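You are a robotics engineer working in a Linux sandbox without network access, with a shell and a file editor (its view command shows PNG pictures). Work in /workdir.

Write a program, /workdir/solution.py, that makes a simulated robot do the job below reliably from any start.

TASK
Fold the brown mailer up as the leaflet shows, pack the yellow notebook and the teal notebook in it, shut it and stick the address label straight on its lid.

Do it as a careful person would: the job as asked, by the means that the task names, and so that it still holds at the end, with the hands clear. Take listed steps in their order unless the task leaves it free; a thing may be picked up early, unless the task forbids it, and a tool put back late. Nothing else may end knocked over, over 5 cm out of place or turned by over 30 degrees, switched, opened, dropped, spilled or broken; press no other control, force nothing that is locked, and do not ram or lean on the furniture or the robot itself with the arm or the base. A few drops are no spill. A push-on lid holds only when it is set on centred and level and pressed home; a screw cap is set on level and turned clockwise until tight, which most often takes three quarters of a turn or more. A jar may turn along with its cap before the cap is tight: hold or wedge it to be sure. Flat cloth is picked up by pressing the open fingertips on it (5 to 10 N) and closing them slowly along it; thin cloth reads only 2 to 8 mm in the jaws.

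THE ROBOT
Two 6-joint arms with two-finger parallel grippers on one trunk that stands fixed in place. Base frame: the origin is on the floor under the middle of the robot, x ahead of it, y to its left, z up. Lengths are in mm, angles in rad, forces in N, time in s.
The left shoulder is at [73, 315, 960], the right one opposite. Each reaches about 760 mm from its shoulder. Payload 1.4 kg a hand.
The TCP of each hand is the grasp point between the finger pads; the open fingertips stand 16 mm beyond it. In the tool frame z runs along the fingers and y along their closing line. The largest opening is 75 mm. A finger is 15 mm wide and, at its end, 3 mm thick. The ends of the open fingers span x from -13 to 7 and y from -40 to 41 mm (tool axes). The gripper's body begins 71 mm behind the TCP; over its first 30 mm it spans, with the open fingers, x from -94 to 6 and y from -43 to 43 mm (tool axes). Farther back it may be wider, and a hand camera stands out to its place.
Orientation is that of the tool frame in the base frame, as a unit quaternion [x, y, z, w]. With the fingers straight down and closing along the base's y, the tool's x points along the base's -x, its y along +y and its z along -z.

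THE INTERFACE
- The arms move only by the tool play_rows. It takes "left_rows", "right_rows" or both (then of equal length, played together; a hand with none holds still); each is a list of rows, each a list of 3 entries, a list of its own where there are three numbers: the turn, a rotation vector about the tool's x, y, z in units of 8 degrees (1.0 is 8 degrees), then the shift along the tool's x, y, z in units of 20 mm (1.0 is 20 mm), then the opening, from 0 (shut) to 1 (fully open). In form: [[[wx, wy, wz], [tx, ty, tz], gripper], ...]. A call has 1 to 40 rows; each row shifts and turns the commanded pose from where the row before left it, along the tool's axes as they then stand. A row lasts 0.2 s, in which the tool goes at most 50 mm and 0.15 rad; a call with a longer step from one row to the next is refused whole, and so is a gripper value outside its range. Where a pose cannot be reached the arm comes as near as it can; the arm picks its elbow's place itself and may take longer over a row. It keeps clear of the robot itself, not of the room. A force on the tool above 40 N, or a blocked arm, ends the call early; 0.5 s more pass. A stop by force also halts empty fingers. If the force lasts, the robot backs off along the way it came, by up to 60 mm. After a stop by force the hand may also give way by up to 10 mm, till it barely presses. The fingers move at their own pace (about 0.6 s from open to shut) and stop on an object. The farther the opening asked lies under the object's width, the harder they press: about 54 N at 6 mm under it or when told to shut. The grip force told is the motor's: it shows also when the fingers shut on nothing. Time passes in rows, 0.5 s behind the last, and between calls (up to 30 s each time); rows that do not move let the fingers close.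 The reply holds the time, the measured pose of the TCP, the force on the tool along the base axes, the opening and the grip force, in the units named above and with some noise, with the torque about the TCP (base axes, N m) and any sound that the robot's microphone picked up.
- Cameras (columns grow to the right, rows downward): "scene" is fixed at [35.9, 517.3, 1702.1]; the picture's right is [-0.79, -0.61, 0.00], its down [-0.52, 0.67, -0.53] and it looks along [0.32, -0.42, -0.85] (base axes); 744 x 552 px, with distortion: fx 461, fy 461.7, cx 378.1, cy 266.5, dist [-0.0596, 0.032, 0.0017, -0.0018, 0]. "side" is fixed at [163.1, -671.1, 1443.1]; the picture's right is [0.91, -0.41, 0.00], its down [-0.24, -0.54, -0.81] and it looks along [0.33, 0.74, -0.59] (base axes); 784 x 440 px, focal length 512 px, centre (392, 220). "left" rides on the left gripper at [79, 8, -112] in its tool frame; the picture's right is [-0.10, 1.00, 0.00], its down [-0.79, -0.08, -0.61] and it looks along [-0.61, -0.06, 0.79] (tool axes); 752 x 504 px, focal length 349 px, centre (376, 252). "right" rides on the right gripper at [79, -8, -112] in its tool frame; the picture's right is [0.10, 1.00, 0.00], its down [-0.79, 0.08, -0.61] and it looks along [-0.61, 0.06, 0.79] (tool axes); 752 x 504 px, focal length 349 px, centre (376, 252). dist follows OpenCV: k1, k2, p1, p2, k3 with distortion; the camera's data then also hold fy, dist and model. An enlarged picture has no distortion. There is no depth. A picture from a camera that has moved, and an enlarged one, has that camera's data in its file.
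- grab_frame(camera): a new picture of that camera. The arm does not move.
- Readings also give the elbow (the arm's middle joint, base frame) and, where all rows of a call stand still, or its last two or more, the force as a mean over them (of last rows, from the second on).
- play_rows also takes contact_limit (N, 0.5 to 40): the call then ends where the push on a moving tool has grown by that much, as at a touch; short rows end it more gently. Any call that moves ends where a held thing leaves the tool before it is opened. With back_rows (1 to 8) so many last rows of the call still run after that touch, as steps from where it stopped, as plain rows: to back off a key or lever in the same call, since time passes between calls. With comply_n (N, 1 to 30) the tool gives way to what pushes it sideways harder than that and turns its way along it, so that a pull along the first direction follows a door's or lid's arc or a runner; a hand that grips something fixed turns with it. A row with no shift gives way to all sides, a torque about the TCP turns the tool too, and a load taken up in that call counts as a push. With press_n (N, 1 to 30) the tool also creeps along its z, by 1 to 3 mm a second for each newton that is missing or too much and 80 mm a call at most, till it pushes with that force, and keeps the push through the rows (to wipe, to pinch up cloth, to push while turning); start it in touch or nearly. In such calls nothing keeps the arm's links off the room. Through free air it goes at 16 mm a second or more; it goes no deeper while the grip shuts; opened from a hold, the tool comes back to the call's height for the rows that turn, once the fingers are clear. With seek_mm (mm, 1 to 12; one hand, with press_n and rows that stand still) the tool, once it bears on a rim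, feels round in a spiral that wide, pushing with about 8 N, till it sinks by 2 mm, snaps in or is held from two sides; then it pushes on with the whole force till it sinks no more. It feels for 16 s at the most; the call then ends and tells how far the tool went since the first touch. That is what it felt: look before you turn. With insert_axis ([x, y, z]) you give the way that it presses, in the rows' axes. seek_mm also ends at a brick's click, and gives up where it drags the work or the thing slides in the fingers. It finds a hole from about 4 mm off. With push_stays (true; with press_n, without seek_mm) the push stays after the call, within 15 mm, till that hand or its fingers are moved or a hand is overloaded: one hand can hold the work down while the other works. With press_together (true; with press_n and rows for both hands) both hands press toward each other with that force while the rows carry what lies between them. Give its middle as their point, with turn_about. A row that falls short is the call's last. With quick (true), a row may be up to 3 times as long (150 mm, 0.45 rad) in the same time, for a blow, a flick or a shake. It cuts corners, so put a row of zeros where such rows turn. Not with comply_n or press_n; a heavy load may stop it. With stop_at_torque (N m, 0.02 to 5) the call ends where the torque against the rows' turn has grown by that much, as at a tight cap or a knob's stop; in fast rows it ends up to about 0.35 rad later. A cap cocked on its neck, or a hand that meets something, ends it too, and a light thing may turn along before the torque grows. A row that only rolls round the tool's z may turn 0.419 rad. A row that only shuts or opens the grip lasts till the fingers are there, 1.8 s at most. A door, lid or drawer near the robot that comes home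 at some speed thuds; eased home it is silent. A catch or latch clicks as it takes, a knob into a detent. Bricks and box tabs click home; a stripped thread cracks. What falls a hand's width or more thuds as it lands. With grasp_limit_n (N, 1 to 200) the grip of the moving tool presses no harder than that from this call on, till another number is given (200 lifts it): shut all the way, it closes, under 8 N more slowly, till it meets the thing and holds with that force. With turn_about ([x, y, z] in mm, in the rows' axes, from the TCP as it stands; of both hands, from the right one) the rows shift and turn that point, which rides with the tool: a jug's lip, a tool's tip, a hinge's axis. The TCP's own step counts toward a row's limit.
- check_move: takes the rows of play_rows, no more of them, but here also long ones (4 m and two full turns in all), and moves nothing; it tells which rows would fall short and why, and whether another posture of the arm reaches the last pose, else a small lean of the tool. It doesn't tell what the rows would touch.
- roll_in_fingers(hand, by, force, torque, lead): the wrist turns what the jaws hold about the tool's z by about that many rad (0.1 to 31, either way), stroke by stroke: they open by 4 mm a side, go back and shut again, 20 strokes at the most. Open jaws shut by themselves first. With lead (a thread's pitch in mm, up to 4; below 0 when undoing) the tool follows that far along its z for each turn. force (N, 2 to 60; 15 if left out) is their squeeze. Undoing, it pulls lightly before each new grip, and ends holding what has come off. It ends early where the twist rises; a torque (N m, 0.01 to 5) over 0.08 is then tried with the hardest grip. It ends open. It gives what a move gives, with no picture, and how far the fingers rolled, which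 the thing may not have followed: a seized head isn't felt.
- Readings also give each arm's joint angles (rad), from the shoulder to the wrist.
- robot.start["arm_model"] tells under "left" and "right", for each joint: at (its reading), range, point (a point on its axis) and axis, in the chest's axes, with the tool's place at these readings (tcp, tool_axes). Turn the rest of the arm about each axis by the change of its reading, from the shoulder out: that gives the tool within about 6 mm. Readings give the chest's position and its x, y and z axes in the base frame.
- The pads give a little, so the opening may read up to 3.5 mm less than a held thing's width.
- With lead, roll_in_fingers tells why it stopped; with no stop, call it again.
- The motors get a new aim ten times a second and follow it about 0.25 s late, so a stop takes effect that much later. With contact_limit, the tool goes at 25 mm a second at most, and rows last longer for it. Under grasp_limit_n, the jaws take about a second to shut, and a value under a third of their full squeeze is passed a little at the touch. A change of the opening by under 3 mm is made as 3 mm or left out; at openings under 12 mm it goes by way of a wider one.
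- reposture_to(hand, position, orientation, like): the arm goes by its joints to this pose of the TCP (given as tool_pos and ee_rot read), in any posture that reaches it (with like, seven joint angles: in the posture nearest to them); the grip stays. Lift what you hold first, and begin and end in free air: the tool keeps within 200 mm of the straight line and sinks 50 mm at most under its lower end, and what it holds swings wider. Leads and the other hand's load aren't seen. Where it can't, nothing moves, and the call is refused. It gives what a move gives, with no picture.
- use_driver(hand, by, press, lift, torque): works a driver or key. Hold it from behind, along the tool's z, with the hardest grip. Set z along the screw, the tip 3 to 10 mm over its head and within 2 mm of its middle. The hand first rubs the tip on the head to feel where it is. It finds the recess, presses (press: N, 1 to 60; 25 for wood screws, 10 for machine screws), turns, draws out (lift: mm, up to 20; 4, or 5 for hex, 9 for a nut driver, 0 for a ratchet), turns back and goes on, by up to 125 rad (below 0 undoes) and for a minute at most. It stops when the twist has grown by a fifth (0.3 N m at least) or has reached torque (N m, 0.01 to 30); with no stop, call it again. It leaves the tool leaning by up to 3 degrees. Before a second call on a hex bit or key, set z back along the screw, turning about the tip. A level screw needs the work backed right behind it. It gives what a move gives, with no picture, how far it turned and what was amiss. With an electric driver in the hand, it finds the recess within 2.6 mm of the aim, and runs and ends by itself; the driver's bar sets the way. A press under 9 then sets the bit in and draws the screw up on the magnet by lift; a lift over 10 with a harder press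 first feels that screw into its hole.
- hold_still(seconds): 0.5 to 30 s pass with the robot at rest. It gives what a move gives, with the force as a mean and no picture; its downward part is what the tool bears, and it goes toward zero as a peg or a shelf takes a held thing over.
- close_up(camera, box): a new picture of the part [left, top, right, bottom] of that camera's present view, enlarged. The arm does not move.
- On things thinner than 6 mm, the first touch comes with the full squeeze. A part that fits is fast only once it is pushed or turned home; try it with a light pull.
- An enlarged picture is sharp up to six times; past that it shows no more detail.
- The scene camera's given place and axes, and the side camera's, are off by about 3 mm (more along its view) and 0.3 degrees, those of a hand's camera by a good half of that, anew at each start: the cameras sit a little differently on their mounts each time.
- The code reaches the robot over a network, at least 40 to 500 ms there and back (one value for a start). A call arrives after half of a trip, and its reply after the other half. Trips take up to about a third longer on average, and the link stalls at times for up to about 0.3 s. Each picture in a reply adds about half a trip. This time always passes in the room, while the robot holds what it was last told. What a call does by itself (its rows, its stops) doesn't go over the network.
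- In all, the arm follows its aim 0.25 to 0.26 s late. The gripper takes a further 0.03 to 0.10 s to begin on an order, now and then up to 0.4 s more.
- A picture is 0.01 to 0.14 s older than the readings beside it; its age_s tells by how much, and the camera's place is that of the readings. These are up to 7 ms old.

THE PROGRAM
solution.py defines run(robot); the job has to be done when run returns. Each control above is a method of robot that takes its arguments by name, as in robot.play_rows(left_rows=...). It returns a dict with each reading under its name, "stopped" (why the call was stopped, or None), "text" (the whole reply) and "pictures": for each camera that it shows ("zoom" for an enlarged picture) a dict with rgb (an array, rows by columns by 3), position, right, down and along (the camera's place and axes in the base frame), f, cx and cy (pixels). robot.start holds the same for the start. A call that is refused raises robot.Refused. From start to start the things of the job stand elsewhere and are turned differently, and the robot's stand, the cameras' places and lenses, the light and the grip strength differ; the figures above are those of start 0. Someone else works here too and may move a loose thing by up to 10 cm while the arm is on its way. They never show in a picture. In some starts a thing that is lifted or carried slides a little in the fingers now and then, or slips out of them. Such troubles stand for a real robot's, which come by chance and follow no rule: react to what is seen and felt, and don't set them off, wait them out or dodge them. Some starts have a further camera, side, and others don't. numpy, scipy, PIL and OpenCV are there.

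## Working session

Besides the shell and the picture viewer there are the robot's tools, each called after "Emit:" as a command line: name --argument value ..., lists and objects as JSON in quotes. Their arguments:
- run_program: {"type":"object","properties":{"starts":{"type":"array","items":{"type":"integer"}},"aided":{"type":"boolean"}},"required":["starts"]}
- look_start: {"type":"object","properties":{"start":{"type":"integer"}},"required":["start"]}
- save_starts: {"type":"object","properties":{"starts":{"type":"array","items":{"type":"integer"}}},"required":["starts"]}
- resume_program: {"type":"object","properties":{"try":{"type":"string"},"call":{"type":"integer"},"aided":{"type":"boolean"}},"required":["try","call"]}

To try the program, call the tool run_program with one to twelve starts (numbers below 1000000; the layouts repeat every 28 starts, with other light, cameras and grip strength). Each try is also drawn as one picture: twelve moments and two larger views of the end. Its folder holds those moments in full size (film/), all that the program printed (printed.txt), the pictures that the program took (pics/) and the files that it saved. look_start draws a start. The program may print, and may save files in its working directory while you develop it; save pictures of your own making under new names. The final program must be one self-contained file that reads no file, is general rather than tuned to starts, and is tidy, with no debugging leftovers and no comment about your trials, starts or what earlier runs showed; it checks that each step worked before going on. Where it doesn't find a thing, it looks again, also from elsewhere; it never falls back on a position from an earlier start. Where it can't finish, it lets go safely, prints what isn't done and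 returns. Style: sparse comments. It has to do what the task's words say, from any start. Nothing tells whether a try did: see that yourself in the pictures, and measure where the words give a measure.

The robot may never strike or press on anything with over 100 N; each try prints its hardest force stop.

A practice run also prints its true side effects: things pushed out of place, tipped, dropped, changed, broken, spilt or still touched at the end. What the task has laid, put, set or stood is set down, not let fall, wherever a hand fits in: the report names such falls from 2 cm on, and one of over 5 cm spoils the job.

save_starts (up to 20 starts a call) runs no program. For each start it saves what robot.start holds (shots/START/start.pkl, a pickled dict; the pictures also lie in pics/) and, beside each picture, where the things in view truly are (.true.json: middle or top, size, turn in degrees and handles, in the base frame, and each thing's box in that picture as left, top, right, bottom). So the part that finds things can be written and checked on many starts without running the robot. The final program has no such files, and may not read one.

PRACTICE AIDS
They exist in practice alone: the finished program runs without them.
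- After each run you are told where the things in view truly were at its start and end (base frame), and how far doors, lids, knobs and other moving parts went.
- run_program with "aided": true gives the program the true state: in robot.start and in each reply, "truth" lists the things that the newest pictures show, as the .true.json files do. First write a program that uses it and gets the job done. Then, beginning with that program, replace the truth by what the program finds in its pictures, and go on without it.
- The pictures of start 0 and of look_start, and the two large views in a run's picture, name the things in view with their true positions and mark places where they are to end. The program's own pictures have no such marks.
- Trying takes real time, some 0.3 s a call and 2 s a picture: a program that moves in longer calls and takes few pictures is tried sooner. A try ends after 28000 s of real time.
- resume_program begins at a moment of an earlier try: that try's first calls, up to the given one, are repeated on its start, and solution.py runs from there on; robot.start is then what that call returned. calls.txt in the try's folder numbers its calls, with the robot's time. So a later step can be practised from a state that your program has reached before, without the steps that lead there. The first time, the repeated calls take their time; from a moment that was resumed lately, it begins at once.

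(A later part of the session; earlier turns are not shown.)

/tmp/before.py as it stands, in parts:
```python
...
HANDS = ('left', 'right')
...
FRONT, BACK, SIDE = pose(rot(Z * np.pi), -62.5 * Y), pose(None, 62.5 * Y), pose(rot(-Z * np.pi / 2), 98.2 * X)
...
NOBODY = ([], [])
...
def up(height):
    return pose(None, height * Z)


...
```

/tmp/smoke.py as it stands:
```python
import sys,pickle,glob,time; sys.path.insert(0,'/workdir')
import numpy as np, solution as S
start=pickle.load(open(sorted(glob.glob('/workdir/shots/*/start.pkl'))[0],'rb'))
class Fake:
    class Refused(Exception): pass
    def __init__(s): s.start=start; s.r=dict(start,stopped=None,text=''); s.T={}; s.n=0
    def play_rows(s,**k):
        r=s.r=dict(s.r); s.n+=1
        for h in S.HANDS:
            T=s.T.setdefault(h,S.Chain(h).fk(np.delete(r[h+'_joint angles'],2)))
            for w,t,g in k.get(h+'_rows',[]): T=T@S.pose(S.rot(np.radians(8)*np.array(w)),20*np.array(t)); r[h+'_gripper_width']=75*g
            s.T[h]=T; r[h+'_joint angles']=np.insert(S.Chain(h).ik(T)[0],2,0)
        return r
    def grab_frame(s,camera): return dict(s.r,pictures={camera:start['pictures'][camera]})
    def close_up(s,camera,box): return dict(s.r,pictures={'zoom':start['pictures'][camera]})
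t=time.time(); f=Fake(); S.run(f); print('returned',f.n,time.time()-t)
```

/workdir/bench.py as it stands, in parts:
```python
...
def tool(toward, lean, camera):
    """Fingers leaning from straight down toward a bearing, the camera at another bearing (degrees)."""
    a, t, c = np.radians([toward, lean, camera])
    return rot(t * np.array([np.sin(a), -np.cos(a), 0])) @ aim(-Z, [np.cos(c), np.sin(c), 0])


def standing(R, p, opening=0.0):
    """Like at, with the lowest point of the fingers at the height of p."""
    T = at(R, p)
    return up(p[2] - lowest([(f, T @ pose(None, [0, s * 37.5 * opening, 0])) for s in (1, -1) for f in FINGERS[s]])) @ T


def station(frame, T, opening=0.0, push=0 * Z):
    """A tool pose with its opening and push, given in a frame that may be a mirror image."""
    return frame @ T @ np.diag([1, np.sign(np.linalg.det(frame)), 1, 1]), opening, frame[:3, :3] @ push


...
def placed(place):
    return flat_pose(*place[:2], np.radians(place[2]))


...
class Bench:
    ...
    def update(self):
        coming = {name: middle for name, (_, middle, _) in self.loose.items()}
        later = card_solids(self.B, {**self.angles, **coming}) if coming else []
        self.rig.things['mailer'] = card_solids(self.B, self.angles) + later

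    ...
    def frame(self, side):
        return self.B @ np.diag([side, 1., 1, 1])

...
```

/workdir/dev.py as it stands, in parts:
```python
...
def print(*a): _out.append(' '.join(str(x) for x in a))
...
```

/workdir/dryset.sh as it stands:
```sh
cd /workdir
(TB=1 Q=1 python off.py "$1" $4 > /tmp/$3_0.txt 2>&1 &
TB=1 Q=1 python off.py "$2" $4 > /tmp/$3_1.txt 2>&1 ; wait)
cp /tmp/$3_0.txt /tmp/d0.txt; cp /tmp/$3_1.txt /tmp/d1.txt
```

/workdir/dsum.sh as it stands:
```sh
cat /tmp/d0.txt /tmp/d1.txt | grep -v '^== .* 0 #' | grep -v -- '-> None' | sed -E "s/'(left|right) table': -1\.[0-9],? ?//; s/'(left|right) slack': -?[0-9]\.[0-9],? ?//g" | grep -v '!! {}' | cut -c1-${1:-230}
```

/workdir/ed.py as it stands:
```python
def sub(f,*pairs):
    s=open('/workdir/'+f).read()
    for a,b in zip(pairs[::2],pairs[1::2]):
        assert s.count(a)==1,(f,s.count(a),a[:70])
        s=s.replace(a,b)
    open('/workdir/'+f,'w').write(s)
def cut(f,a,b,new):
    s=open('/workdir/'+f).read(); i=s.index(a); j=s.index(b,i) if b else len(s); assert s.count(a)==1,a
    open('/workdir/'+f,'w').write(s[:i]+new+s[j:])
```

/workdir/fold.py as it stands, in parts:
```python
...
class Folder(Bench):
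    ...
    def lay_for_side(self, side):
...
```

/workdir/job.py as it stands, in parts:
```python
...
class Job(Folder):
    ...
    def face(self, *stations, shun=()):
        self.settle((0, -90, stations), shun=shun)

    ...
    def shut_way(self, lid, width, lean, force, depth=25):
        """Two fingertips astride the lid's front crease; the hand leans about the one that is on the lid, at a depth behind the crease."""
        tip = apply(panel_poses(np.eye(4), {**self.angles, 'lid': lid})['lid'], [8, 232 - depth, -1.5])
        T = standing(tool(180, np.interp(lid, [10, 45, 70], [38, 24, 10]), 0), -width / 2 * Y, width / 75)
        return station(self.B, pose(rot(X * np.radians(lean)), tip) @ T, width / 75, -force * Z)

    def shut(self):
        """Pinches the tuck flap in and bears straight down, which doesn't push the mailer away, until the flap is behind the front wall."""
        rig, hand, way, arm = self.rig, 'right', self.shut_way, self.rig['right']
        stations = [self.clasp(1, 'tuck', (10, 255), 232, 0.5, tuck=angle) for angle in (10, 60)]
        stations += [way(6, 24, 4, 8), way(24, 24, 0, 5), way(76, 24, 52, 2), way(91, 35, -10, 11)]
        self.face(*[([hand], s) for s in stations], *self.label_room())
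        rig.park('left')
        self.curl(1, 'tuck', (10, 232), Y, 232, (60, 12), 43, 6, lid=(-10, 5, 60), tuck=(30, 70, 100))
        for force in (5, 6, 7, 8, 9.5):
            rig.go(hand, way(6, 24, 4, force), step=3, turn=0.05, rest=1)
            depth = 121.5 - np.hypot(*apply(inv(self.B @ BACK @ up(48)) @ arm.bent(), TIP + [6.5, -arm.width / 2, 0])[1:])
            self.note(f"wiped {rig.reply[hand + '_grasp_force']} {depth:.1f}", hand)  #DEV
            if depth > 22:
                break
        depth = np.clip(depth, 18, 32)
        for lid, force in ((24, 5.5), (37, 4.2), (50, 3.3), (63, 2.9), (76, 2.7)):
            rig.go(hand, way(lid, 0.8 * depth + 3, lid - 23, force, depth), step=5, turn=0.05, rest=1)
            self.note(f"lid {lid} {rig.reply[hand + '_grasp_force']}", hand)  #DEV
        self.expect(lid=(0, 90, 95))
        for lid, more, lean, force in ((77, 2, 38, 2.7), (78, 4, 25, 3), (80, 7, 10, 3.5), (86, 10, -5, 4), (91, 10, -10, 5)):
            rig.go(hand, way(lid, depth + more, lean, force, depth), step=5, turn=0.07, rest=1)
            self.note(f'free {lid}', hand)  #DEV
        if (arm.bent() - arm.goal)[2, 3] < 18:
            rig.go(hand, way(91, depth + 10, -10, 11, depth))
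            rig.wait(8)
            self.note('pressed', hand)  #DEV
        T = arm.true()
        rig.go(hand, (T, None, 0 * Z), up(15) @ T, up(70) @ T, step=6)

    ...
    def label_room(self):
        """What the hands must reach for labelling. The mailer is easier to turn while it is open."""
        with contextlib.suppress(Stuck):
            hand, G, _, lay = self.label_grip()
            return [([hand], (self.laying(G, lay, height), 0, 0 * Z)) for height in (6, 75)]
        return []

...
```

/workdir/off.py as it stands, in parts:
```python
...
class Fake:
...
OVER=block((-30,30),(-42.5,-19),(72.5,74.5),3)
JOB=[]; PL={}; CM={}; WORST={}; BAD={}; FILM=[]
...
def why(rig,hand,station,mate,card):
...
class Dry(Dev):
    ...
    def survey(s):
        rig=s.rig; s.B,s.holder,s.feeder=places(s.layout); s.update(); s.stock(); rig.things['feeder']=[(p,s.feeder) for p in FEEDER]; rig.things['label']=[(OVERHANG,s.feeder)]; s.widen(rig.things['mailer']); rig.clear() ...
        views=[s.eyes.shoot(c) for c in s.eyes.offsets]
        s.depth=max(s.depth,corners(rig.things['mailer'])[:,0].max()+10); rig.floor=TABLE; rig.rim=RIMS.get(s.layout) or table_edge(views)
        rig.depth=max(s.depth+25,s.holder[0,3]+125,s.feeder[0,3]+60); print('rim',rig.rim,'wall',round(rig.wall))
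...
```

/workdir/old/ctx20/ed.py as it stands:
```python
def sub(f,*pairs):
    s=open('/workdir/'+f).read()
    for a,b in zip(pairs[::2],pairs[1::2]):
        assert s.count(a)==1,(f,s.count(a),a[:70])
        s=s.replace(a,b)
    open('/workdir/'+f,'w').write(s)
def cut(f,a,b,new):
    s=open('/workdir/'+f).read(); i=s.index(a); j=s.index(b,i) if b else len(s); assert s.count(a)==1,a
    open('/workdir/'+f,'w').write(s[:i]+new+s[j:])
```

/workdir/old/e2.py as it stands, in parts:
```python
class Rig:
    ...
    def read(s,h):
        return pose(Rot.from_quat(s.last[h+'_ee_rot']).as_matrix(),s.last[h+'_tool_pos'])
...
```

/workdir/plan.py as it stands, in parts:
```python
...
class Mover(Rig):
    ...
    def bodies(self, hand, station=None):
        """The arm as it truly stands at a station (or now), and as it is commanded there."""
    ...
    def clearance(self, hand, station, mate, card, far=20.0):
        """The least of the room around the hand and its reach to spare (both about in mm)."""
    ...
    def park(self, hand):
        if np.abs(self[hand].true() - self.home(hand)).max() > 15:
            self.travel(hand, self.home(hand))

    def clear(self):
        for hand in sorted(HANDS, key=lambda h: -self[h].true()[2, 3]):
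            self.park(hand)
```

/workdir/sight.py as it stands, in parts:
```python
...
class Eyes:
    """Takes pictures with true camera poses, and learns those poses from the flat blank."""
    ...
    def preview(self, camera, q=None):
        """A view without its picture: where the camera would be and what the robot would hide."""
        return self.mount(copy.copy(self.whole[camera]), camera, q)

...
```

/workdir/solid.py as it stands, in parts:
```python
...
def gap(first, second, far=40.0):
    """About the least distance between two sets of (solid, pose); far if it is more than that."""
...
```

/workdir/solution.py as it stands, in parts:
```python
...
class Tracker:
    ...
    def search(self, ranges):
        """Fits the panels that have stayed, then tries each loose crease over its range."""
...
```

```bash
cd /workdir; cat > /tmp/st1.py <<'E'
import sys,os; sys.path.insert(0,'/workdir'); os.chdir('/workdir')
src=open('off.py').read().split("if __name__=='__main__':")[0]
exec(src)
Eyes.shoot=lambda e,c,*a:e.preview(c)
class Done(BaseException): pass
def probe(n,side,places):
    start=ut.start(n); PL.clear(); CM.clear(); job=Dry(Fake(start)); job.layout=n; job.cpu=0; JOB[:]=[job]; job.survey()
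    job.angles.update(front=86,back=86,lid=5,fearL=-10,fearR=-10,bearL=-10,bearR=-10); job.update()
    def settle(option):
        for hands,s in option[2]:
            w=why(job.rig,hands[0],s,NOBODY,[])
            real,_=job.rig.bodies(hands[0],s); g=gap(real[:17],[(OVER,job.feeder)])
            out.append((round(job.rig.clearance(hands[0],s,NOBODY,[],16)),round(g),w))
    job.settle=settle
    for p in places:
        job.B=placed(np.array(p,float)); out=[]; job.lay_for_side(side)
        ridge=station(job.frame(side)@SIDE, standing(tool(180,33,0),[4,-3.4,49.5]),0,-14*Z)
        print(n,p,[(i,*o) for i,o in enumerate(out) if o[0]<16 or o[1]<20],'ridge',round(job.rig.clearance(HANDS[side>0],ridge,NOBODY,[],16)))
probe(16,1,[(400,15,270),(385,15,270),(370,15,270),(355,45,270),(370,45,270),(400,60,280),(400,120,280)])
probe(21,1,[(400,15,270),(385,15,270),(370,15,270),(355,45,270),(400,60,280),(400,120,280),(400,-30,260)])
probe(24,1,[(400,15,270),(385,-30,260),(400,120,280)])
probe(8,1,[(400,15,270),(400,90,270)])
E
time python /tmp/st1.py 2>&1 | cut -c1-420; grep -n "settle" runs/078_start82168/printed.txt runs/076_start*/printed.txt | head -0; cat runs/078_start82168/printed.txt | head
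```

```text
rim 244.5 wall 445
16 (400, 15, 270) [(0, 11, 14, {}), (3, -9, 10, {'feeder': -9, 'label': 9})] ridge 16
16 (385, 15, 270) [(3, -8, 8, {'feeder': -8, 'label': 5})] ridge 15
16 (370, 15, 270) [(3, -5, 11, {'feeder': -5, 'label': 8})] ridge 4
16 (355, 45, 270) [(1, 12, 40, {}), (2, 12, 40, {}), (5, 11, 40, {}), (6, 15, 40, {}), (8, 14, 40, {})] ridge -8
16 (370, 45, 270) [(3, 6, 35, {'feeder': 6})] ridge 6
16 (400, 60, 280) [(0, 12, 34, {})] ridge 16
16 (400, 120, 280) [(7, 4, 40, {'holder': 4})] ridge 16
rim 202.5 wall 462
21 (400, 15, 270) [(0, 3, 7, {'label': 3}), (3, -12, 13, {'feeder': -12}), (8, 15, 23, {})] ridge 16
21 (385, 15, 270) [(0, 9, 13, {}), (3, -11, 2, {'feeder': -11, 'label': 0})] ridge 15
21 (370, 15, 270) [(3, -7, -4, {'feeder': -7, 'label': -7})] ridge 4
21 (355, 45, 270) [(1, 12, 40, {}), (2, 12, 40, {}), (3, 3, 22, {'feeder': 3}), (5, 11, 40, {}), (6, 15, 40, {}), (8, 14, 40, {})] ridge -8
21 (400, 60, 280) [(0, 8, 20, {'feeder': 8}), (3, 7, 40, {'feeder': 7})] ridge 16
21 (400, 120, 280) [(7, 15, 40, {})] ridge 16
21 (400, -30, 260) [(3, -14, -5, {'feeder': -14, 'label': -9})] ridge 13
rim 265.5 wall 445
24 (400, 15, 270) [(3, -10, -6, {'feeder': -10, 'label': -8}), (4, 14, 17, {})] ridge 16
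24 (385, -30, 260) [(3, -1, 2, {'label': -1}), (8, 14, 40, {})] ridge 2
24 (400, 120, 280) [(0, 15, 25, {})] ridge 16
rim 313.5 wall 614
8 (400, 15, 270) [(3, -9, -7, {'feeder': -2, 'label': -9})] ridge 16
8 (400, 90, 270) [(3, 13, 16, {})] ridge 16
real	0m3.166s
user	0m3.244s
sys	0m0.095s
```

```bash
cd /workdir; cat > /tmp/st2.py <<'E'
import sys,os; sys.path.insert(0,'/workdir'); os.chdir('/workdir')
src=open('off.py').read().split("if __name__=='__main__':")[0]
exec(src)
Eyes.shoot=lambda e,c,*a:e.preview(c)
n=8; start=ut.start(n); job=Dry(Fake(start)); job.layout=n; job.cpu=0; JOB[:]=[job]; job.survey()
job.angles.update(front=90,back=90,lid=5,tuck=60)
for x in (385,400,427):
  for y in (120,90,60,30,0,-45):
    job.B=placed(np.array([x,y,270.])); T,o,p=job.shut_way(91,35,-10,11)
    print(x,y,[round(job.rig.clearance('right',s,NOBODY,[],16)) for s in ((T,o,p),(up(15)@T,o,0*Z),(up(40)@T,o,0*Z),(up(70)@T,o,0*Z))], why(job.rig,'right',(up(70)@T,o,0*Z),NOBODY,[]))
E
python /tmp/st2.py; sed -n 1,400p arm.py | grep -n "def go" -A48
```

```text
rim 313.5 wall 614
385 120 [-36, -51, -61, -61] {'j4': -10, 'reach': -47}
385 90 [14, 16, 16, 0] {'j4': 3, 'reach': 0}
385 60 [14, 16, 16, 16] {}
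385 30 [14, 16, 16, 16] {}
385 0 [14, 16, 16, 16] {}
385 -45 [14, 16, 16, 16] {}
400 120 [-61, -61, -61, -61] {'j4': -10, 'reach': -55}
400 90 [16, 15, 2, -61] {'j4': -13, 'reach': -34}
400 60 [16, 16, 16, 12] {}
400 30 [16, 16, 16, 16] {}
400 0 [16, 16, 16, 16] {}
400 -45 [16, 16, 16, 16] {}
427 120 [-61, -61, -61, -61] {'j4': -10, 'reach': -72}
427 90 [-61, -61, -61, -61] {'j4': -12, 'reach': -51}
427 60 [16, 16, 8, -58] {'j4': -13, 'reach': -28}
427 30 [16, 16, 16, 11] {}
427 0 [16, 16, 16, 16] {}
427 -45 [16, 16, 16, 16] {}
177:    def go(self, hand, *stations, **options):
178-        self.follow({hand: stations}, **options)
179-
180-    def jaws(self, hand, opening, **options):
181-        self.send({hand: [(self[hand].cmd, opening)]}, **options)
182-
183-    def wait(self, seconds):
184-        self.take(self.robot.hold_still(seconds=seconds))
```

```bash
cd /workdir; python - <<'E'
from ed import *
sub('job.py',"""        self.face(*[([hand], s) for s in stations], *self.label_room())
        rig.park('left')""","""        stations.append((up(70) @ stations[-1][0], 0.5, 0 * Z))
        self.face(*[([hand], s) for s in stations], *self.label_room())
        rig.park('left')""")
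E
time bash dryset.sh "3,8,22,6" "4,14,2,26" c; bash dsum.sh 200 | grep -v "no way\|pinched.*table"
```

```text
######## 3
rim 259.5 wall 445
settle [ 410.     1.1 -128.3] 10860 -> [415  30 170] 21 15
settle [414.3  25.7 179.2] 24567 -> [400 -30 270] 16 2
    why left [55.   3.6 10.8 18.6] [{'j6': -13, 'card tuck': -19}, {'j4': 0, 'reach': -12}, {'reach': 7}, {}, {'card lid': -13, 'card tuck': -16, 'card wingL': -11}, {'card lid': -26, 'card tuck': -35
settle [400. -30. -90.] 229 -> [400 -75 270] 9 9
    why right [ 17.4 -33.   26.1] [{'j4': -6, 'stand': -25, 'cmdstand': -24}, {'j6': -7, 'stand': -14, 'cmdstand': -13}, {'j6': -7}]
settle [400. -75. -90.] 626 -> [400 -45 280] 15 45
    why right [ 12.  -27.2  27.6] [{'j4': -6, 'stand': -21, 'cmdstand': -21}, {'j6': -6, 'stand': -12, 'cmdstand': -11}, {'j6': -5}, {}, {}, {'stand': -4, 'cmdstand': -3}]
######## 8
rim 313.5 wall 614
settle [419.  160.  -77.1] 26009 -> [415 105 170] 17 8
settle [ 402.9  138.8 -130.6] 14049 -> [415 105 170] 12 10
settle [413.2 110.1 178.9] 79 -> [415 105 170] 6 12
    pried !! {'right overhang': 8.9}
    pried !! {'right overhang': 8.9}
settle [414.7 105.8 171.3] 30255 -> [400  90 270] 23 27
settle [400.  90. -90.] 1493 -> [400   0 270] 4 2
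######## 22
rim 304.5 wall 445
settle [449.8  13.4 -83.2] 47287 -> [415  75 170] 21 45
settle [ 420.2   40.3 -131.5] 11093 -> [415  75 170] 15 47
settle [415.8  69.8 178.8] 26215 -> [400  15 270] 10 2
    why left [51.4 -2.5 21.5 17.4] [{'j6': -1, 'card tuck': -13}, {'j4': 0, 'reach': -1}, {}, {}, {'card wingL': -1}, {'card lid': 8, 'card wingL': -10}, {'card lid': -14, 'card tuck': -25, 'card wing
settle [400.  15. -90.] 47 -> [400 -15 270] 1 2
######## 6
rim 205.5 wall 525
settle [353.  106.1 -67.9] 10869 -> [415 105 170] 26 70
settle [ 329.2   92.4 -120.7] 10341 -> [415 105 170] 20 72
settle [ 389.4   90.4 -171.1] 77 -> [415 105 170] 14 74
settle [411.2 102.8 172.8] 29951 -> [400  30 270] 13 3
    why left [55.  -5.6  1.3 13.2] [{'j6': 3}, {'j4': 5, 'reach': 7}, {}, {}, {}, {}, {'card tuck': 4}, {'j6': 3}]
######## 4
rim 238.5 wall 445
settle [400.3  62.8 138.3] 586 -> [400 -75  20] 49 301
settle [425.5 -16.1  97.2] 20400 -> [400 -75  20] 43 303
settle [403.8 -53.4  48.6] 2381 -> [400 -75  20] 37 305
    why left [-50.   0.  28.] [{'twist': -19}, {'reach': -74}]
    under !! {'cmd stand': -4.5, 'left stand': -5.4}
settle [400.6 -71.8  24.3] 18942 -> [400  15 290] 24 12
settle [400.  15. -70.] 1844 -> [400 -75 270] 12 13
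settle [400. -75. -90.] 856 -> [400 -60 280] 15 46
    why left [-52.2  42.  -34.5  50.  342. ] [{}, {'mate': 9, 'cmdmate': 8}, {}, {}, {'cmdmate': 9}]
######## 14
rim 307.5 wall 596
settle [ 481.4   75.2 -109.4] 60453 -> [415 105 170] 14 8
settle [ 425.   100.5 -160.9] 1544 -> [415 105 170] 8 10
settle [416.5 104.3 174.4] 28965 -> [400  15 270] 12 2
    why left [55.  -3.9 41.4 17.5] [{'j6': 0, 'card tuck': -6}, {'j4': 3, 'reach': 4}, {}, {}, {}, {'card wingL': -8}, {'card lid': -14, 'card tuck': -20, 'card wingL': -11}, {'j6': 0, 'card lid': -15
######## 2
rim 256.5 wall 445
settle [470.4  17.7 169.2] 250 -> [415   0 170] 21 25
settle [423.3   2.6 169.9] 27137 -> [400 -30 270] 17 2
    why left [29.7  6.5  1.7 21. ] [{'j6': -17, 'card tuck': -33}, {'reach': -2}, {}, {'j4': 1, 'reach': -12, 'card lid': -10, 'card tuck': -25, 'card wingL': -4}, {'j4': 5, 'card lid': -34, 'card tuc
settle [400. -30. -90.] 170 -> [400 -90 270] 12 20
######## 26
rim 253.5 wall 445
settle [467.9 -70.6 -38.8] 13253 -> [415 -75  30] 114 297
settle [435.7 -99.8  11.2] 979 -> [415 -75  30] 101 299
    why left [-50.   0.  28.] [{'twist': -21}, {'reach': -92}]
    why right [-18.6 -30.3 112.5  51.7  20.2] [{'feeder': 8, 'card lid': 9, 'card tuck': 8}, {'feeder': 8}, {}]
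    under !! {'cmd stand': -0.4, 'left stand': -2.7}
settle [418.1 -78.7  27.2] 21802 -> [370  60 300] 55 129
settle [370.  60. -60.] 4996 -> [355 -75 270] 109 401
settle [355. -75. -90.] 101 -> [370 -90 240] 80 450
settle [ 370.  -90. -120.] 42 -> [400 -15 270] 7 2
    why right [ 53.5 -21.6  43.9] [{'feeder': 8}, {'j3': 8}, {}]
    why right [ 53.5 -21.6  31.3] [{'j3': 9, 'feeder': 8}, {'j3': 8}, {}, {}, {}, {'stand': 9}]
real	8m18.773s
user	15m37.290s
sys	0m5.186s
```

```bash
cd /workdir; python tidy.py; python /tmp/smoke.py 2>&1 | tail -5; cp solution.py old/ctx20/tidy2.py; diff old/ctx19/tidy1.py solution.py; python - <<'E'
import random,glob,re
used={int(re.search(r'start(\d+)',d).group(1)) for d in glob.glob('runs/*_start*')}
random.seed(79)
out=[]
for l in (24,8,21,11,26,3,4,9,12,20,27,7):
    while True:
        s=28*random.randrange(100,35000)+l
        if s not in used: break
    out.append(s)
print(out)
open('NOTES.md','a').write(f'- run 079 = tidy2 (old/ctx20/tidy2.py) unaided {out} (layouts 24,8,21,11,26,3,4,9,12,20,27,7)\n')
E
```

```text
2470 lines; longest 130
Trying again to find the things: the flat mailer is not in sight.
Trying again to find the things: the flat mailer is not in sight.
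Trying again to find the things: the flat mailer is not in sight.
Stopped: could not find the things. Not done: find the things, lift the front wall, fold the back wall, fold the front wall, lift a side flap, fold a side wall, pack the teal notebook, pack the yellow notebook, fold a wing of the lid, bend the tuck flap, shut the lid, stick the label on, smooth the label down.
returned 44 11.928035497665405
1353a1354
> OVERHANG = block((-33, 33), (-46, -19), (69, 78), 6)  # a touch here levers the label off its feeder
1504c1505
<         self.rig.things['feeder'] = [(part, self.feeder) for part in FEEDER]
---
>         self.rig.things.update(feeder=[(part, self.feeder) for part in FEEDER], label=[(OVERHANG, self.feeder)])
1592c1593,1594
<         routes = Routes(self.angles, [rig.things['holder'], rig.things['feeder'], *shun], rig.rim, self.depth, rig.wall - 15, x)
---
>         things = [rig.things['holder'], rig.things['feeder'] + rig.things['label'], *shun]
>         routes = Routes(self.angles, things, rig.rim, self.depth, rig.wall - 15, x)
2253a2256
>         stations.append((up(70) @ stations[-1][0], 0.5, 0 * Z))
2291a2295
>         overhang = rig.things.pop('label')
2302a2307
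>         rig.things['label'] = overhang
2325a2331
>         rig.things['label'] = []
2341,2342c2347
<             arm.load = load
<             del self.rig.things['label']
---
>             arm.load, self.rig.things['label'] = load, []
[269496, 805624, 644161, 301795, 444890, 453995, 910144, 287261, 124192, 646736, 57371, 370783]
```

Emit:
run_program --starts '[269496,805624,644161,301795,444890,453995,910144,287261,124192,646736,57371,370783]'

```text
start 269496: the program ran to its end; ended at 1401 s after 513 calls; force stops 0; side effects: none; picture: runs/079_start269496/film.png
truly, at the start (base frame, mm): brown mailer middle [386.0, 0.0, 761.0], turned -80.0 degrees; yellow notebook middle [586.0, 341.0, 815.0], turned 0.0 degrees; brown mailer inside top [390.0, 1.0, 763.0], turned -80.0 degrees; teal notebook middle [586.0, 285.0, 815.0], turned 0.0 degrees; address label middle [519.0, -202.0, 835.0], turned -87.0 degrees; brown mailer front wall middle [301.0, -15.0, 761.0], turned to 0.0 degrees (shut 90.0, open 0.0); brown mailer right front ear middle [323.0, -135.0, 761.0], turned to -0.0 degrees (shut 90.0, open 0.0); brown mailer right outer wall middle [407.0, -120.0, 761.0], turned to 0.0 degrees (shut 90.0, open 0.0); brown mailer right wall top middle [412.0, -147.0, 761.0], turned to 0.0 degrees (shut 90.0, open 0.0); brown mailer left front ear middle [280.0, 106.0, 761.0], turned to -0.0 degrees (shut 90.0, open 0.0); brown mailer right inner wall middle [417.0, -174.0, 761.0], turned to 0.0 degrees (shut 90.0, open 0.0); brown mailer left outer wall middle [364.0, 121.0, 761.0], turned to 0.0 degrees (shut 90.0, open 0.0); brown mailer back wall middle [471.0, 16.0, 761.0], turned to -0.0 degrees (shut 90.0, open 0.0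); brown mailer right back ear middle [491.0, -105.0, 761.0], turned to 0.0 degrees (shut 90.0, open 0.0); brown mailer left wall top middle [359.0, 148.0, 761.0], turned to 0.0 degrees (shut 90.0, open 0.0); brown mailer left inner wall middle [355.0, 174.0, 761.0], turned to 0.0 degrees (shut 90.0, open 0.0)
truly, at the end (base frame, mm): brown mailer middle [391.0, -18.0, 761.0], turned -91.0 degrees; yellow notebook middle [404.0, -23.0, 774.0], turned -1.0 degrees; brown mailer inside top [395.0, -18.0, 763.0], turned -91.0 degrees; teal notebook middle [405.0, -22.0, 767.0], turned -1.0 degrees; address label middle [392.0, -17.0, 809.0], turned -91.0 degrees; brown mailer right wall top middle [389.0, -113.0, 810.0], turned to 84.3 degrees (shut 90.0, open 0.0); brown mailer right front ear middle [353.0, -112.0, 785.0], turned to 89.5 degrees (shut 90.0, open 0.0); brown mailer right outer wall middle [389.0, -117.0, 786.0], turned to 89.4 degrees (shut 90.0, open 0.0); brown mailer right inner wall middle [389.0, -109.0, 787.0], turned to 94.8 degrees (shut 90.0, open 0.0); brown mailer right lid wing middle [388.0, -105.0, 790.0], turned to 90.8 degrees (shut 90.0, open 0.0); brown mailer left wall top middle [393.0, 77.0, 810.0], turned to 89.6 degrees (shut 90.0, open 0.0); brown mailer right back ear middle [423.0, -114.0, 784.0], turned to 89.6 degrees (shut 90.0, open 0.0); brown mailer left front ear middle [358.0, 78.0, 785.0], turned to 89.5 degrees (shut 90.0, open 0.0); brown mailer left outer wall middle [393.0, 80.0, 786.0], turned to 89.4 degrees (shut 90.0, open 0.0); sample holder middle [586.0, 310.0, 776.0], turned -90.0 degrees; brown mailer left inner wall middle [393.0, 73.0, 786.0], turned to 89.5 degrees (shut 90.0, open 0.0)
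truly, parts that move: brown mailer front wall turns from 90 (shut) to 0 (open) degrees: 0 at the start, 0 to 144.4 on the way, 89.1 at the end; brown mailer right front ear turns from 90 (shut) to 0 (open) degrees: -0 at the start, -23.2 to 145.5 on the way, 89.5 at the end; brown mailer right outer wall turns from 90 (shut) to 0 (open) degrees: 0 at the start, -0.1 to 90.6 on the way, 89.4 at the end; brown mailer right wall top turns from 90 (shut) to 0 (open) degrees: 0 at the start, 0 to 98.7 on the way, 84.3 at the end; brown mailer left front ear turns from 90 (shut) to 0 (open) degrees: -0 at the start, -23.2 to 150.4 on the way, 89.5 at the end; brown mailer right inner wall turns from 90 (shut) to 0 (open) degrees: 0 at the start, -0.1 to 110.2 on the way, 94.8 at the end; brown mailer left outer wall turns from 90 (shut) to 0 (open) degrees: 0 at the start, -0.1 to 90.6 on the way, 89.4 at the end; brown mailer back wall turns from 90 (shut) to 0 (open) degrees: -0 at the start, -0 to 150.8 on the way, 91.4 at the end

start 805624: the program ran to its end; ended at 1016 s after 390 calls; force stops 0; side effects: none; picture: runs/079_start805624/film.png
truly, at the start (base frame, mm): brown mailer middle [419.0, 160.0, 761.0], turned -77.0 degrees; yellow notebook middle [644.0, 431.0, 815.0], turned 0.0 degrees; brown mailer inside top [423.0, 161.0, 763.0], turned -77.0 degrees; teal notebook middle [625.0, 378.0, 815.0], turned 0.0 degrees; address label middle [530.0, -225.0, 835.0], turned -101.0 degrees; brown mailer left inner wall middle [379.0, 332.0, 761.0], turned to 0.0 degrees (shut 90.0, open 0.0); brown mailer left front ear middle [309.0, 260.0, 761.0], turned to -0.0 degrees (shut 90.0, open 0.0); brown mailer left wall top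 middle [386.0, 306.0, 761.0], turned to 0.0 degrees (shut 90.0, open 0.0); brown mailer left outer wall middle [392.0, 279.0, 761.0], turned to 0.0 degrees (shut 90.0, open 0.0); brown mailer right front ear middle [364.0, 22.0, 761.0], turned to -0.0 degrees (shut 90.0, open 0.0); brown mailer left back ear middle [475.0, 298.0, 761.0], turned to 0.0 degrees (shut 90.0, open 0.0); brown mailer front wall middle [335.0, 141.0, 761.0], turned to 0.0 degrees (shut 90.0, open 0.0); brown mailer right wall top middle [453.0, 14.0, 761.0], turned to 0.0 degrees (shut 90.0, open 0.0); brown mailer right inner wall middle [459.0, -12.0, 761.0], turned to 0.0 degrees (shut 90.0, open 0.0); brown mailer right outer wall middle [447.0, 41.0, 761.0], turned to 0.0 degrees (shut 90.0, open 0.0); brown mailer back wall middle [504.0, 180.0, 761.0], turned to -0.0 degrees (shut 90.0, open 0.0)
truly, at the end (base frame, mm): brown mailer middle [399.0, -14.0, 761.0], turned -91.0 degrees; yellow notebook middle [644.0, 432.0, 815.0], turned -136.0 degrees; brown mailer inside top [403.0, -14.0, 763.0], turned -91.0 degrees; teal notebook middle [413.0, -13.0, 767.0], turned -1.0 degrees; address label middle [530.0, -225.0, 835.0], turned -101.0 degrees; brown mailer right lid wing middle [461.0, -119.0, 873.0], turned to -0.0 degrees (shut 90.0, open 0.0); brown mailer right wall top middle [398.0, -110.0, 810.0], turned to 82.2 degrees (shut 90.0, open 0.0); brown mailer right front ear middle [363.0, -109.0, 785.0], turned to 89.5 degrees (shut 90.0, open 0.0); brown mailer left lid wing middle [464.0, 89.0, 873.0], turned to 0.0 degrees (shut 90.0, open 0.0); brown mailer right outer wall middle [398.0, -113.0, 786.0], turned to 89.5 degrees (shut 90.0, open 0.0); brown mailer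 right inner wall middle [398.0, -106.0, 787.0], turned to 96.8 degrees (shut 90.0, open 0.0); brown mailer left wall top middle [400.0, 81.0, 810.0], turned to 81.7 degrees (shut 90.0, open 0.0); brown mailer right back ear middle [434.0, -110.0, 785.0], turned to 89.5 degrees (shut 90.0, open 0.0); brown mailer left front ear middle [365.0, 81.0, 785.0], turned to 89.5 degrees (shut 90.0, open 0.0); brown mailer left outer wall middle [400.0, 84.0, 786.0], turned to 89.5 degrees (shut 90.0, open 0.0); label feeder middle [569.0, -233.0, 797.0], turned -101.0 degrees
truly, parts that move: brown mailer left inner wall turns from 90 (shut) to 0 (open) degrees: 0 at the start, -0.1 to 106.4 on the way, 97.4 at the end; brown mailer left front ear turns from 90 (shut) to 0 (open) degrees: -0 at the start, -25.8 to 150 on the way, 89.5 at the end; brown mailer left wall top turns from 90 (shut) to 0 (open) degrees: 0 at the start, -0.1 to 98.6 on the way, 81.7 at the end; brown mailer left outer wall turns from 90 (shut) to 0 (open) degrees: 0 at the start, -0.1 to 90.6 on the way, 89.5 at the end; brown mailer right front ear turns from 90 (shut) to 0 (open) degrees: -0 at the start, -25.8 to 145.9 on the way, 89.5 at the end; brown mailer left back ear turns from 90 (shut) to 0 (open) degrees: 0 at the start, -29.9 to 147 on the way, 89.5 at the end; brown mailer front wall turns from 90 (shut) to 0 (open) degrees: 0 at the start, 0 to 145.3 on the way, 89.3 at the end; brown mailer right wall top turns from 90 (shut) to 0 (open) degrees: 0 at the start, 0 to 98.2 on the way, 82.2 at the end
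Trying again to pack the yellow notebook: there is no room for a hand.
Trying again to pack the yellow notebook: there is no room for a hand.
Trying again to pack the yellow notebook: there is no room for a hand.
Trying again to pack the yellow notebook: there is no room for a hand.
Trying again to pack the yellow notebook: there is no room for a hand.
Stopped: could not pack the yellow notebook. Not done: pack the yellow notebook, fold a wing of the lid, bend the tuck flap, shut the lid, stick the label on, smooth the label down.

start 644161: the program ran to its end; ended at 1390 s after 515 calls; force stops 0; side effects: none; picture: runs/079_start644161/film.png
truly, at the start (base frame, mm): brown mailer middle [340.0, -13.0, 761.0], turned -104.0 degrees; yellow notebook middle [358.0, 367.0, 815.0], turned 180.0 degrees; brown mailer inside top [344.0, -14.0, 763.0], turned -104.0 degrees; teal notebook middle [385.0, 318.0, 815.0], turned 180.0 degrees; address label middle [489.0, -255.0, 835.0], turned -76.0 degrees; brown mailer left front ear middle [287.0, 127.0, 762.0], turned to -0.0 degrees (shut 90.0, open 0.0); brown mailer left inner wall middle [383.0, 159.0, 761.0], turned to 0.0 degrees (shut 90.0, open 0.0); brown mailer left wall top middle [377.0, 132.0, 761.0], turned to 0.0 degrees (shut 90.0, open 0.0); brown mailer left outer wall middle [370.0, 106.0, 762.0], turned to -0.0 degrees (shut 90.0, open 0.0); sample holder middle [371.0, 343.0, 776.0], turned -61.0 degrees; brown mailer front wall middle [256.0, 8.0, 762.0], turned to 0.0 degrees (shut 90.0, open 0.0); brown mailer right inner wall middle [296.0, -184.0, 761.0], turned to 0.0 degrees (shut 90.0, open 0.0); brown mailer left back ear middle [453.0, 85.0, 761.0],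 turned to 0.0 degrees (shut 90.0, open 0.0); brown mailer right wall top middle [303.0, -158.0, 761.0], turned to 0.0 degrees (shut 90.0, open 0.0); label feeder middle [529.0, -245.0, 797.0], turned -76.0 degrees; brown mailer right back ear middle [392.0, -152.0, 761.0], turned to 0.0 degrees (shut 90.0, open 0.0)
truly, at the end (base frame, mm): brown mailer middle [401.0, -15.0, 761.0], turned -92.0 degrees; yellow notebook middle [414.0, -17.0, 774.0], turned -2.0 degrees; brown mailer inside top [405.0, -15.0, 763.0], turned -92.0 degrees; teal notebook middle [414.0, -24.0, 767.0], turned -1.0 degrees; address label middle [401.0, -18.0, 809.0], turned -92.0 degrees; sample holder middle [371.0, 343.0, 776.0], turned -61.0 degrees; brown mailer right wall top middle [398.0, -110.0, 810.0], turned to 83.2 degrees (shut 90.0, open 0.0); label feeder middle [529.0, -245.0, 797.0], turned -76.0 degrees; brown mailer right front ear middle [363.0, -109.0, 785.0], turned to 89.5 degrees (shut 90.0, open 0.0); brown mailer right outer wall middle [398.0, -113.0, 786.0], turned to 89.4 degrees (shut 90.0, open 0.0); brown mailer right inner wall middle [398.0, -106.0, 787.0], turned to 95.9 degrees (shut 90.0, open 0.0); brown mailer right lid wing middle [397.0, -101.0, 790.0], turned to 92.5 degrees (shut 90.0, open 0.0); brown mailer left wall top middle [404.0, 80.0, 810.0], turned to 80.5 degrees (shut 90.0, open 0.0); brown mailer left front ear middle [368.0, 81.0, 785.0], turned to 89.5 degrees (shut 90.0, open 0.0); brown mailer right back ear middle [433.0, -111.0, 784.0], turned to 89.6 degrees (shut 90.0, open 0.0); brown mailer left outer wall middle [404.0, 84.0, 786.0], turned to 89.5 degrees (shut 90.0, open 0.0)
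truly, parts that move: brown mailer left front ear turns from 90 (shut) to 0 (open) degrees: -0 at the start, -26.4 to 150.2 on the way, 89.5 at the end; brown mailer left inner wall turns from 90 (shut) to 0 (open) degrees: 0 at the start, -0.1 to 110.1 on the way, 98.5 at the end; brown mailer left wall top turns from 90 (shut) to 0 (open) degrees: 0 at the start, -0.2 to 98.7 on the way, 80.5 at the end; brown mailer left outer wall turns from 90 (shut) to 0 (open) degrees: -0 at the start, -0.1 to 90.6 on the way, 89.5 at the end; brown mailer front wall turns from 90 (shut) to 0 (open) degrees: 0 at the start, 0 to 145.6 on the way, 89.2 at the end; brown mailer right inner wall turns from 90 (shut) to 0 (open) degrees: 0 at the start, -0.1 to 110.3 on the way, 95.9 at the end; brown mailer left back ear turns from 90 (shut) to 0 (open) degrees: 0 at the start, -13.5 to 146.5 on the way, 89.6 at the end; brown mailer right wall top turns from 90 (shut) to 0 (open) degrees: 0 at the start, 0 to 98 on the way, 83.2 at the end

start 301795: the program ran to its end; ended at 1351 s after 505 calls; force stops 0; side effects: none; picture: runs/079_start301795/film.png
truly, at the start (base frame, mm): brown mailer middle [399.0, 237.0, 761.0], turned -177.0 degrees; yellow notebook middle [360.0, 430.0, 815.0], turned 0.0 degrees; brown mailer inside top [400.0, 233.0, 763.0], turned -177.0 degrees; teal notebook middle [361.0, 374.0, 815.0], turned 0.0 degrees; address label middle [438.0, -232.0, 835.0], turned -108.0 degrees; brown mailer right lid wing middle [304.0, 58.0, 761.0], turned to 0.0 degrees (shut 90.0, open 0.0); brown mailer right back ear middle [281.0, 146.0, 761.0], turned to 0.0 degrees (shut 90.0, open 0.0); brown mailer tuck flap middle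 [411.0, -16.0, 761.0], turned to -0.0 degrees (shut 90.0, open 0.0); brown mailer lid middle [408.0, 65.0, 761.0], turned to -0.0 degrees (shut 90.0, open 0.0); brown mailer right front ear middle [273.0, 316.0, 761.0], turned to -0.0 degrees (shut 90.0, open 0.0); brown mailer right outer wall middle [277.0, 231.0, 761.0], turned to 0.0 degrees (shut 90.0, open 0.0); brown mailer right wall top middle [250.0, 229.0, 761.0], turned to 0.0 degrees (shut 90.0, open 0.0); brown mailer right inner wall middle [223.0, 228.0, 761.0], turned to 0.0 degrees (shut 90.0, open 0.0); brown mailer back wall middle [403.0, 150.0, 761.0], turned to -0.0 degrees (shut 90.0, open 0.0); sample holder middle [360.0, 402.0, 776.0], turned -90.0 degrees; brown mailer front wall middle [395.0, 323.0, 761.0], turned to 0.0 degrees (shut 90.0, open 0.0)
truly, at the end (base frame, mm): brown mailer middle [405.0, 18.0, 761.0], turned -90.0 degrees; yellow notebook middle [418.0, 15.0, 774.0], turned 0.0 degrees; brown mailer inside top [409.0, 18.0, 763.0], turned -90.0 degrees; address label middle [409.0, 19.0, 809.0], turned -90.0 degrees; sample holder middle [361.0, 397.0, 776.0], turned -88.0 degrees; label feeder middle [477.0, -245.0, 797.0], turned -108.0 degrees; brown mailer left wall top middle [406.0, 113.0, 810.0], turned to 81.1 degrees (shut 90.0, open 0.0); brown mailer left front ear middle [371.0, 114.0, 785.0], turned to 89.5 degrees (shut 90.0, open 0.0); brown mailer left outer wall middle [406.0, 117.0, 786.0], turned to 89.5 degrees (shut 90.0, open 0.0); brown mailer left inner wall middle [406.0, 110.0, 787.0], turned to 98.0 degrees (shut 90.0, open 0.0); brown mailer left lid wing middle [405.0, 105.0, 790.0], turned to 90.7 degrees (shut 90.0, open 0.0); brown mailer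 right wall top middle [405.0, -77.0, 810.0], turned to 80.4 degrees (shut 90.0, open 0.0); brown mailer left back ear middle [441.0, 113.0, 784.0], turned to 89.6 degrees (shut 90.0, open 0.0); brown mailer right front ear middle [369.0, -77.0, 785.0], turned to 89.5 degrees (shut 90.0, open 0.0); brown mailer right outer wall middle [405.0, -80.0, 786.0], turned to 89.5 degrees (shut 90.0, open 0.0); brown mailer right inner wall middle [405.0, -73.0, 787.0], turned to 98.7 degrees (shut 90.0, open 0.0)
truly, parts that move: brown mailer right lid wing turns from 90 (shut) to 0 (open) degrees: 0 at the start, -0.1 to 152.8 on the way, 90.9 at the end; brown mailer right back ear turns from 90 (shut) to 0 (open) degrees: 0 at the start, -33.7 to 149.1 on the way, 89.6 at the end; brown mailer tuck flap turns from 90 (shut) to 0 (open) degrees: -0 at the start, -0 to 145.2 on the way, 88.8 at the end; brown mailer lid turns from 90 (shut) to 0 (open) degrees: -0 at the start, -4.4 to 90.7 on the way, 90.7 at the end; brown mailer right front ear turns from 90 (shut) to 0 (open) degrees: -0 at the start, -25.2 to 143.8 on the way, 89.5 at the end; brown mailer right outer wall turns from 90 (shut) to 0 (open) degrees: 0 at the start, -0.1 to 90.6 on the way, 89.5 at the end; brown mailer right wall top turns from 90 (shut) to 0 (open) degrees: 0 at the start, -0.1 to 98.5 on the way, 80.4 at the end; brown mailer right inner wall turns from 90 (shut) to 0 (open) degrees: 0 at the start, -0.1 to 109.9 on the way, 98.7 at the end

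start 444890: the program ran to its end; ended at 1518 s after 511 calls; force stops 0; side effects: none; picture: runs/079_start444890/film.png
truly, at the start (base frame, mm): brown mailer middle [468.0, -71.0, 761.0], turned -39.0 degrees; yellow notebook middle [450.0, 269.0, 815.0], turned 0.0 degrees; brown mailer inside top [470.0, -67.0, 763.0], turned -39.0 degrees; teal notebook middle [471.0, 218.0, 815.0], turned 0.0 degrees; address label middle [381.0, -324.0, 835.0], turned -61.0 degrees; brown mailer left front ear middle [319.0, -61.0, 761.0], turned to -0.0 degrees (shut 90.0, open 0.0); brown mailer left inner wall middle [330.0, 40.0, 761.0], turned to 0.0 degrees (shut 90.0, open 0.0); brown mailer left wall top middle [351.0, 23.0, 761.0], turned to 0.0 degrees (shut 90.0, open 0.0); brown mailer front wall middle [414.0, -138.0, 761.0], turned to 0.0 degrees (shut 90.0, open 0.0); brown mailer left back ear middle [426.0, 73.0, 761.0], turned to 0.0 degrees (shut 90.0, open 0.0); brown mailer left outer wall middle [372.0, 6.0, 761.0], turned to 0.0 degrees (shut 90.0, open 0.0); label feeder middle [417.0, -305.0, 797.0], turned -61.0 degrees; sample holder middle [461.0, 244.0, 776.0], turned -67.0 degrees; brown mailer left lid wing middle [495.0, 131.0, 761.0], turned to 0.0 degrees (shut 90.0, open 0.0); brown mailer right front ear middle [510.0, -214.0, 761.0], turned to -0.0 degrees (shut 90.0, open 0.0); brown mailer back wall middle [522.0, -3.0, 761.0], turned to -0.0 degrees (shut 90.0, open 0.0)
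truly, at the end (base frame, mm): brown mailer middle [382.0, -151.0, 761.0], turned -177.0 degrees; yellow notebook middle [401.0, -163.0, 787.0], turned -86.0 degrees; brown mailer inside top [383.0, -155.0, 763.0], turned -177.0 degrees; teal notebook middle [355.0, -148.0, 791.0], turned -87.0 degrees; address label middle [381.0, -324.0, 835.0], turned -61.0 degrees; brown mailer tuck flap middle [385.0, -199.0, 927.0], turned to 104.1 degrees (shut 90.0, open 0.0); brown mailer right lid wing middle [299.0, -204.0, 874.0], turned to 91.8 degrees (shut 90.0, open 0.0); brown mailer lid middle [386.0, -217.0, 870.0], turned to -1.7 degrees (shut 90.0, open 0.0); label feeder middle [417.0, -305.0, 797.0], turned -61.0 degrees; brown mailer left lid wing middle [472.0, -195.0, 874.0], turned to 91.4 degrees (shut 90.0, open 0.0); brown mailer right back ear middle [289.0, -191.0, 785.0], turned to 89.5 degrees (shut 90.0, open 0.0); brown mailer back wall middle [386.0, -213.0, 786.0], turned to 89.0 degrees (shut 90.0, open 0.0); brown mailer right wall top middle [287.0, -156.0, 809.0], turned to 94.8 degrees (shut 90.0, open 0.0); brown mailer right outer wall middle [284.0, -156.0, 786.0], turned to 89.4 degrees (shut 90.0, open 0.0); brown mailer right inner wall middle [291.0, -156.0, 785.0], turned to 84.4 degrees (shut 90.0, open 0.0); sample holder middle [465.0, 259.0, 776.0], turned -79.0 degrees
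truly, parts that move: brown mailer left front ear turns from 90 (shut) to 0 (open) degrees: -0 at the start, -23.8 to 154.1 on the way, 89.5 at the end; brown mailer left inner wall turns from 90 (shut) to 0 (open) degrees: 0 at the start, -0.2 to 108.7 on the way, 93.9 at the end; brown mailer left wall top turns from 90 (shut) to 0 (open) degrees: 0 at the start, 0 to 99.1 on the way, 85.2 at the end; brown mailer front wall turns from 90 (shut) to 0 (open) degrees: 0 at the start, 0 to 144.6 on the way, 89.8 at the end; brown mailer left back ear turns from 90 (shut) to 0 (open) degrees: 0 at the start, -31.3 to 146 on the way, 89.5 at the end; brown mailer left outer wall turns from 90 (shut) to 0 (open) degrees: 0 at the start, -0.1 to 90.6 on the way, 89.4 at the end; brown mailer left lid wing turns from 90 (shut) to 0 (open) degrees: 0 at the start, 0 to 154 on the way, 91.4 at the end; brown mailer right front ear turns from 90 (shut) to 0 (open) degrees: -0 at the start, -23.8 to 152.5 on the way, 89.5 at the end
Stopped: the mailer is not in sight. Not done: shut the lid, stick the label on, smooth the label down.

start 453995: the program ran to its end; ended at 1359 s after 516 calls; force stops 0; side effects: none; picture: runs/079_start453995/film.png
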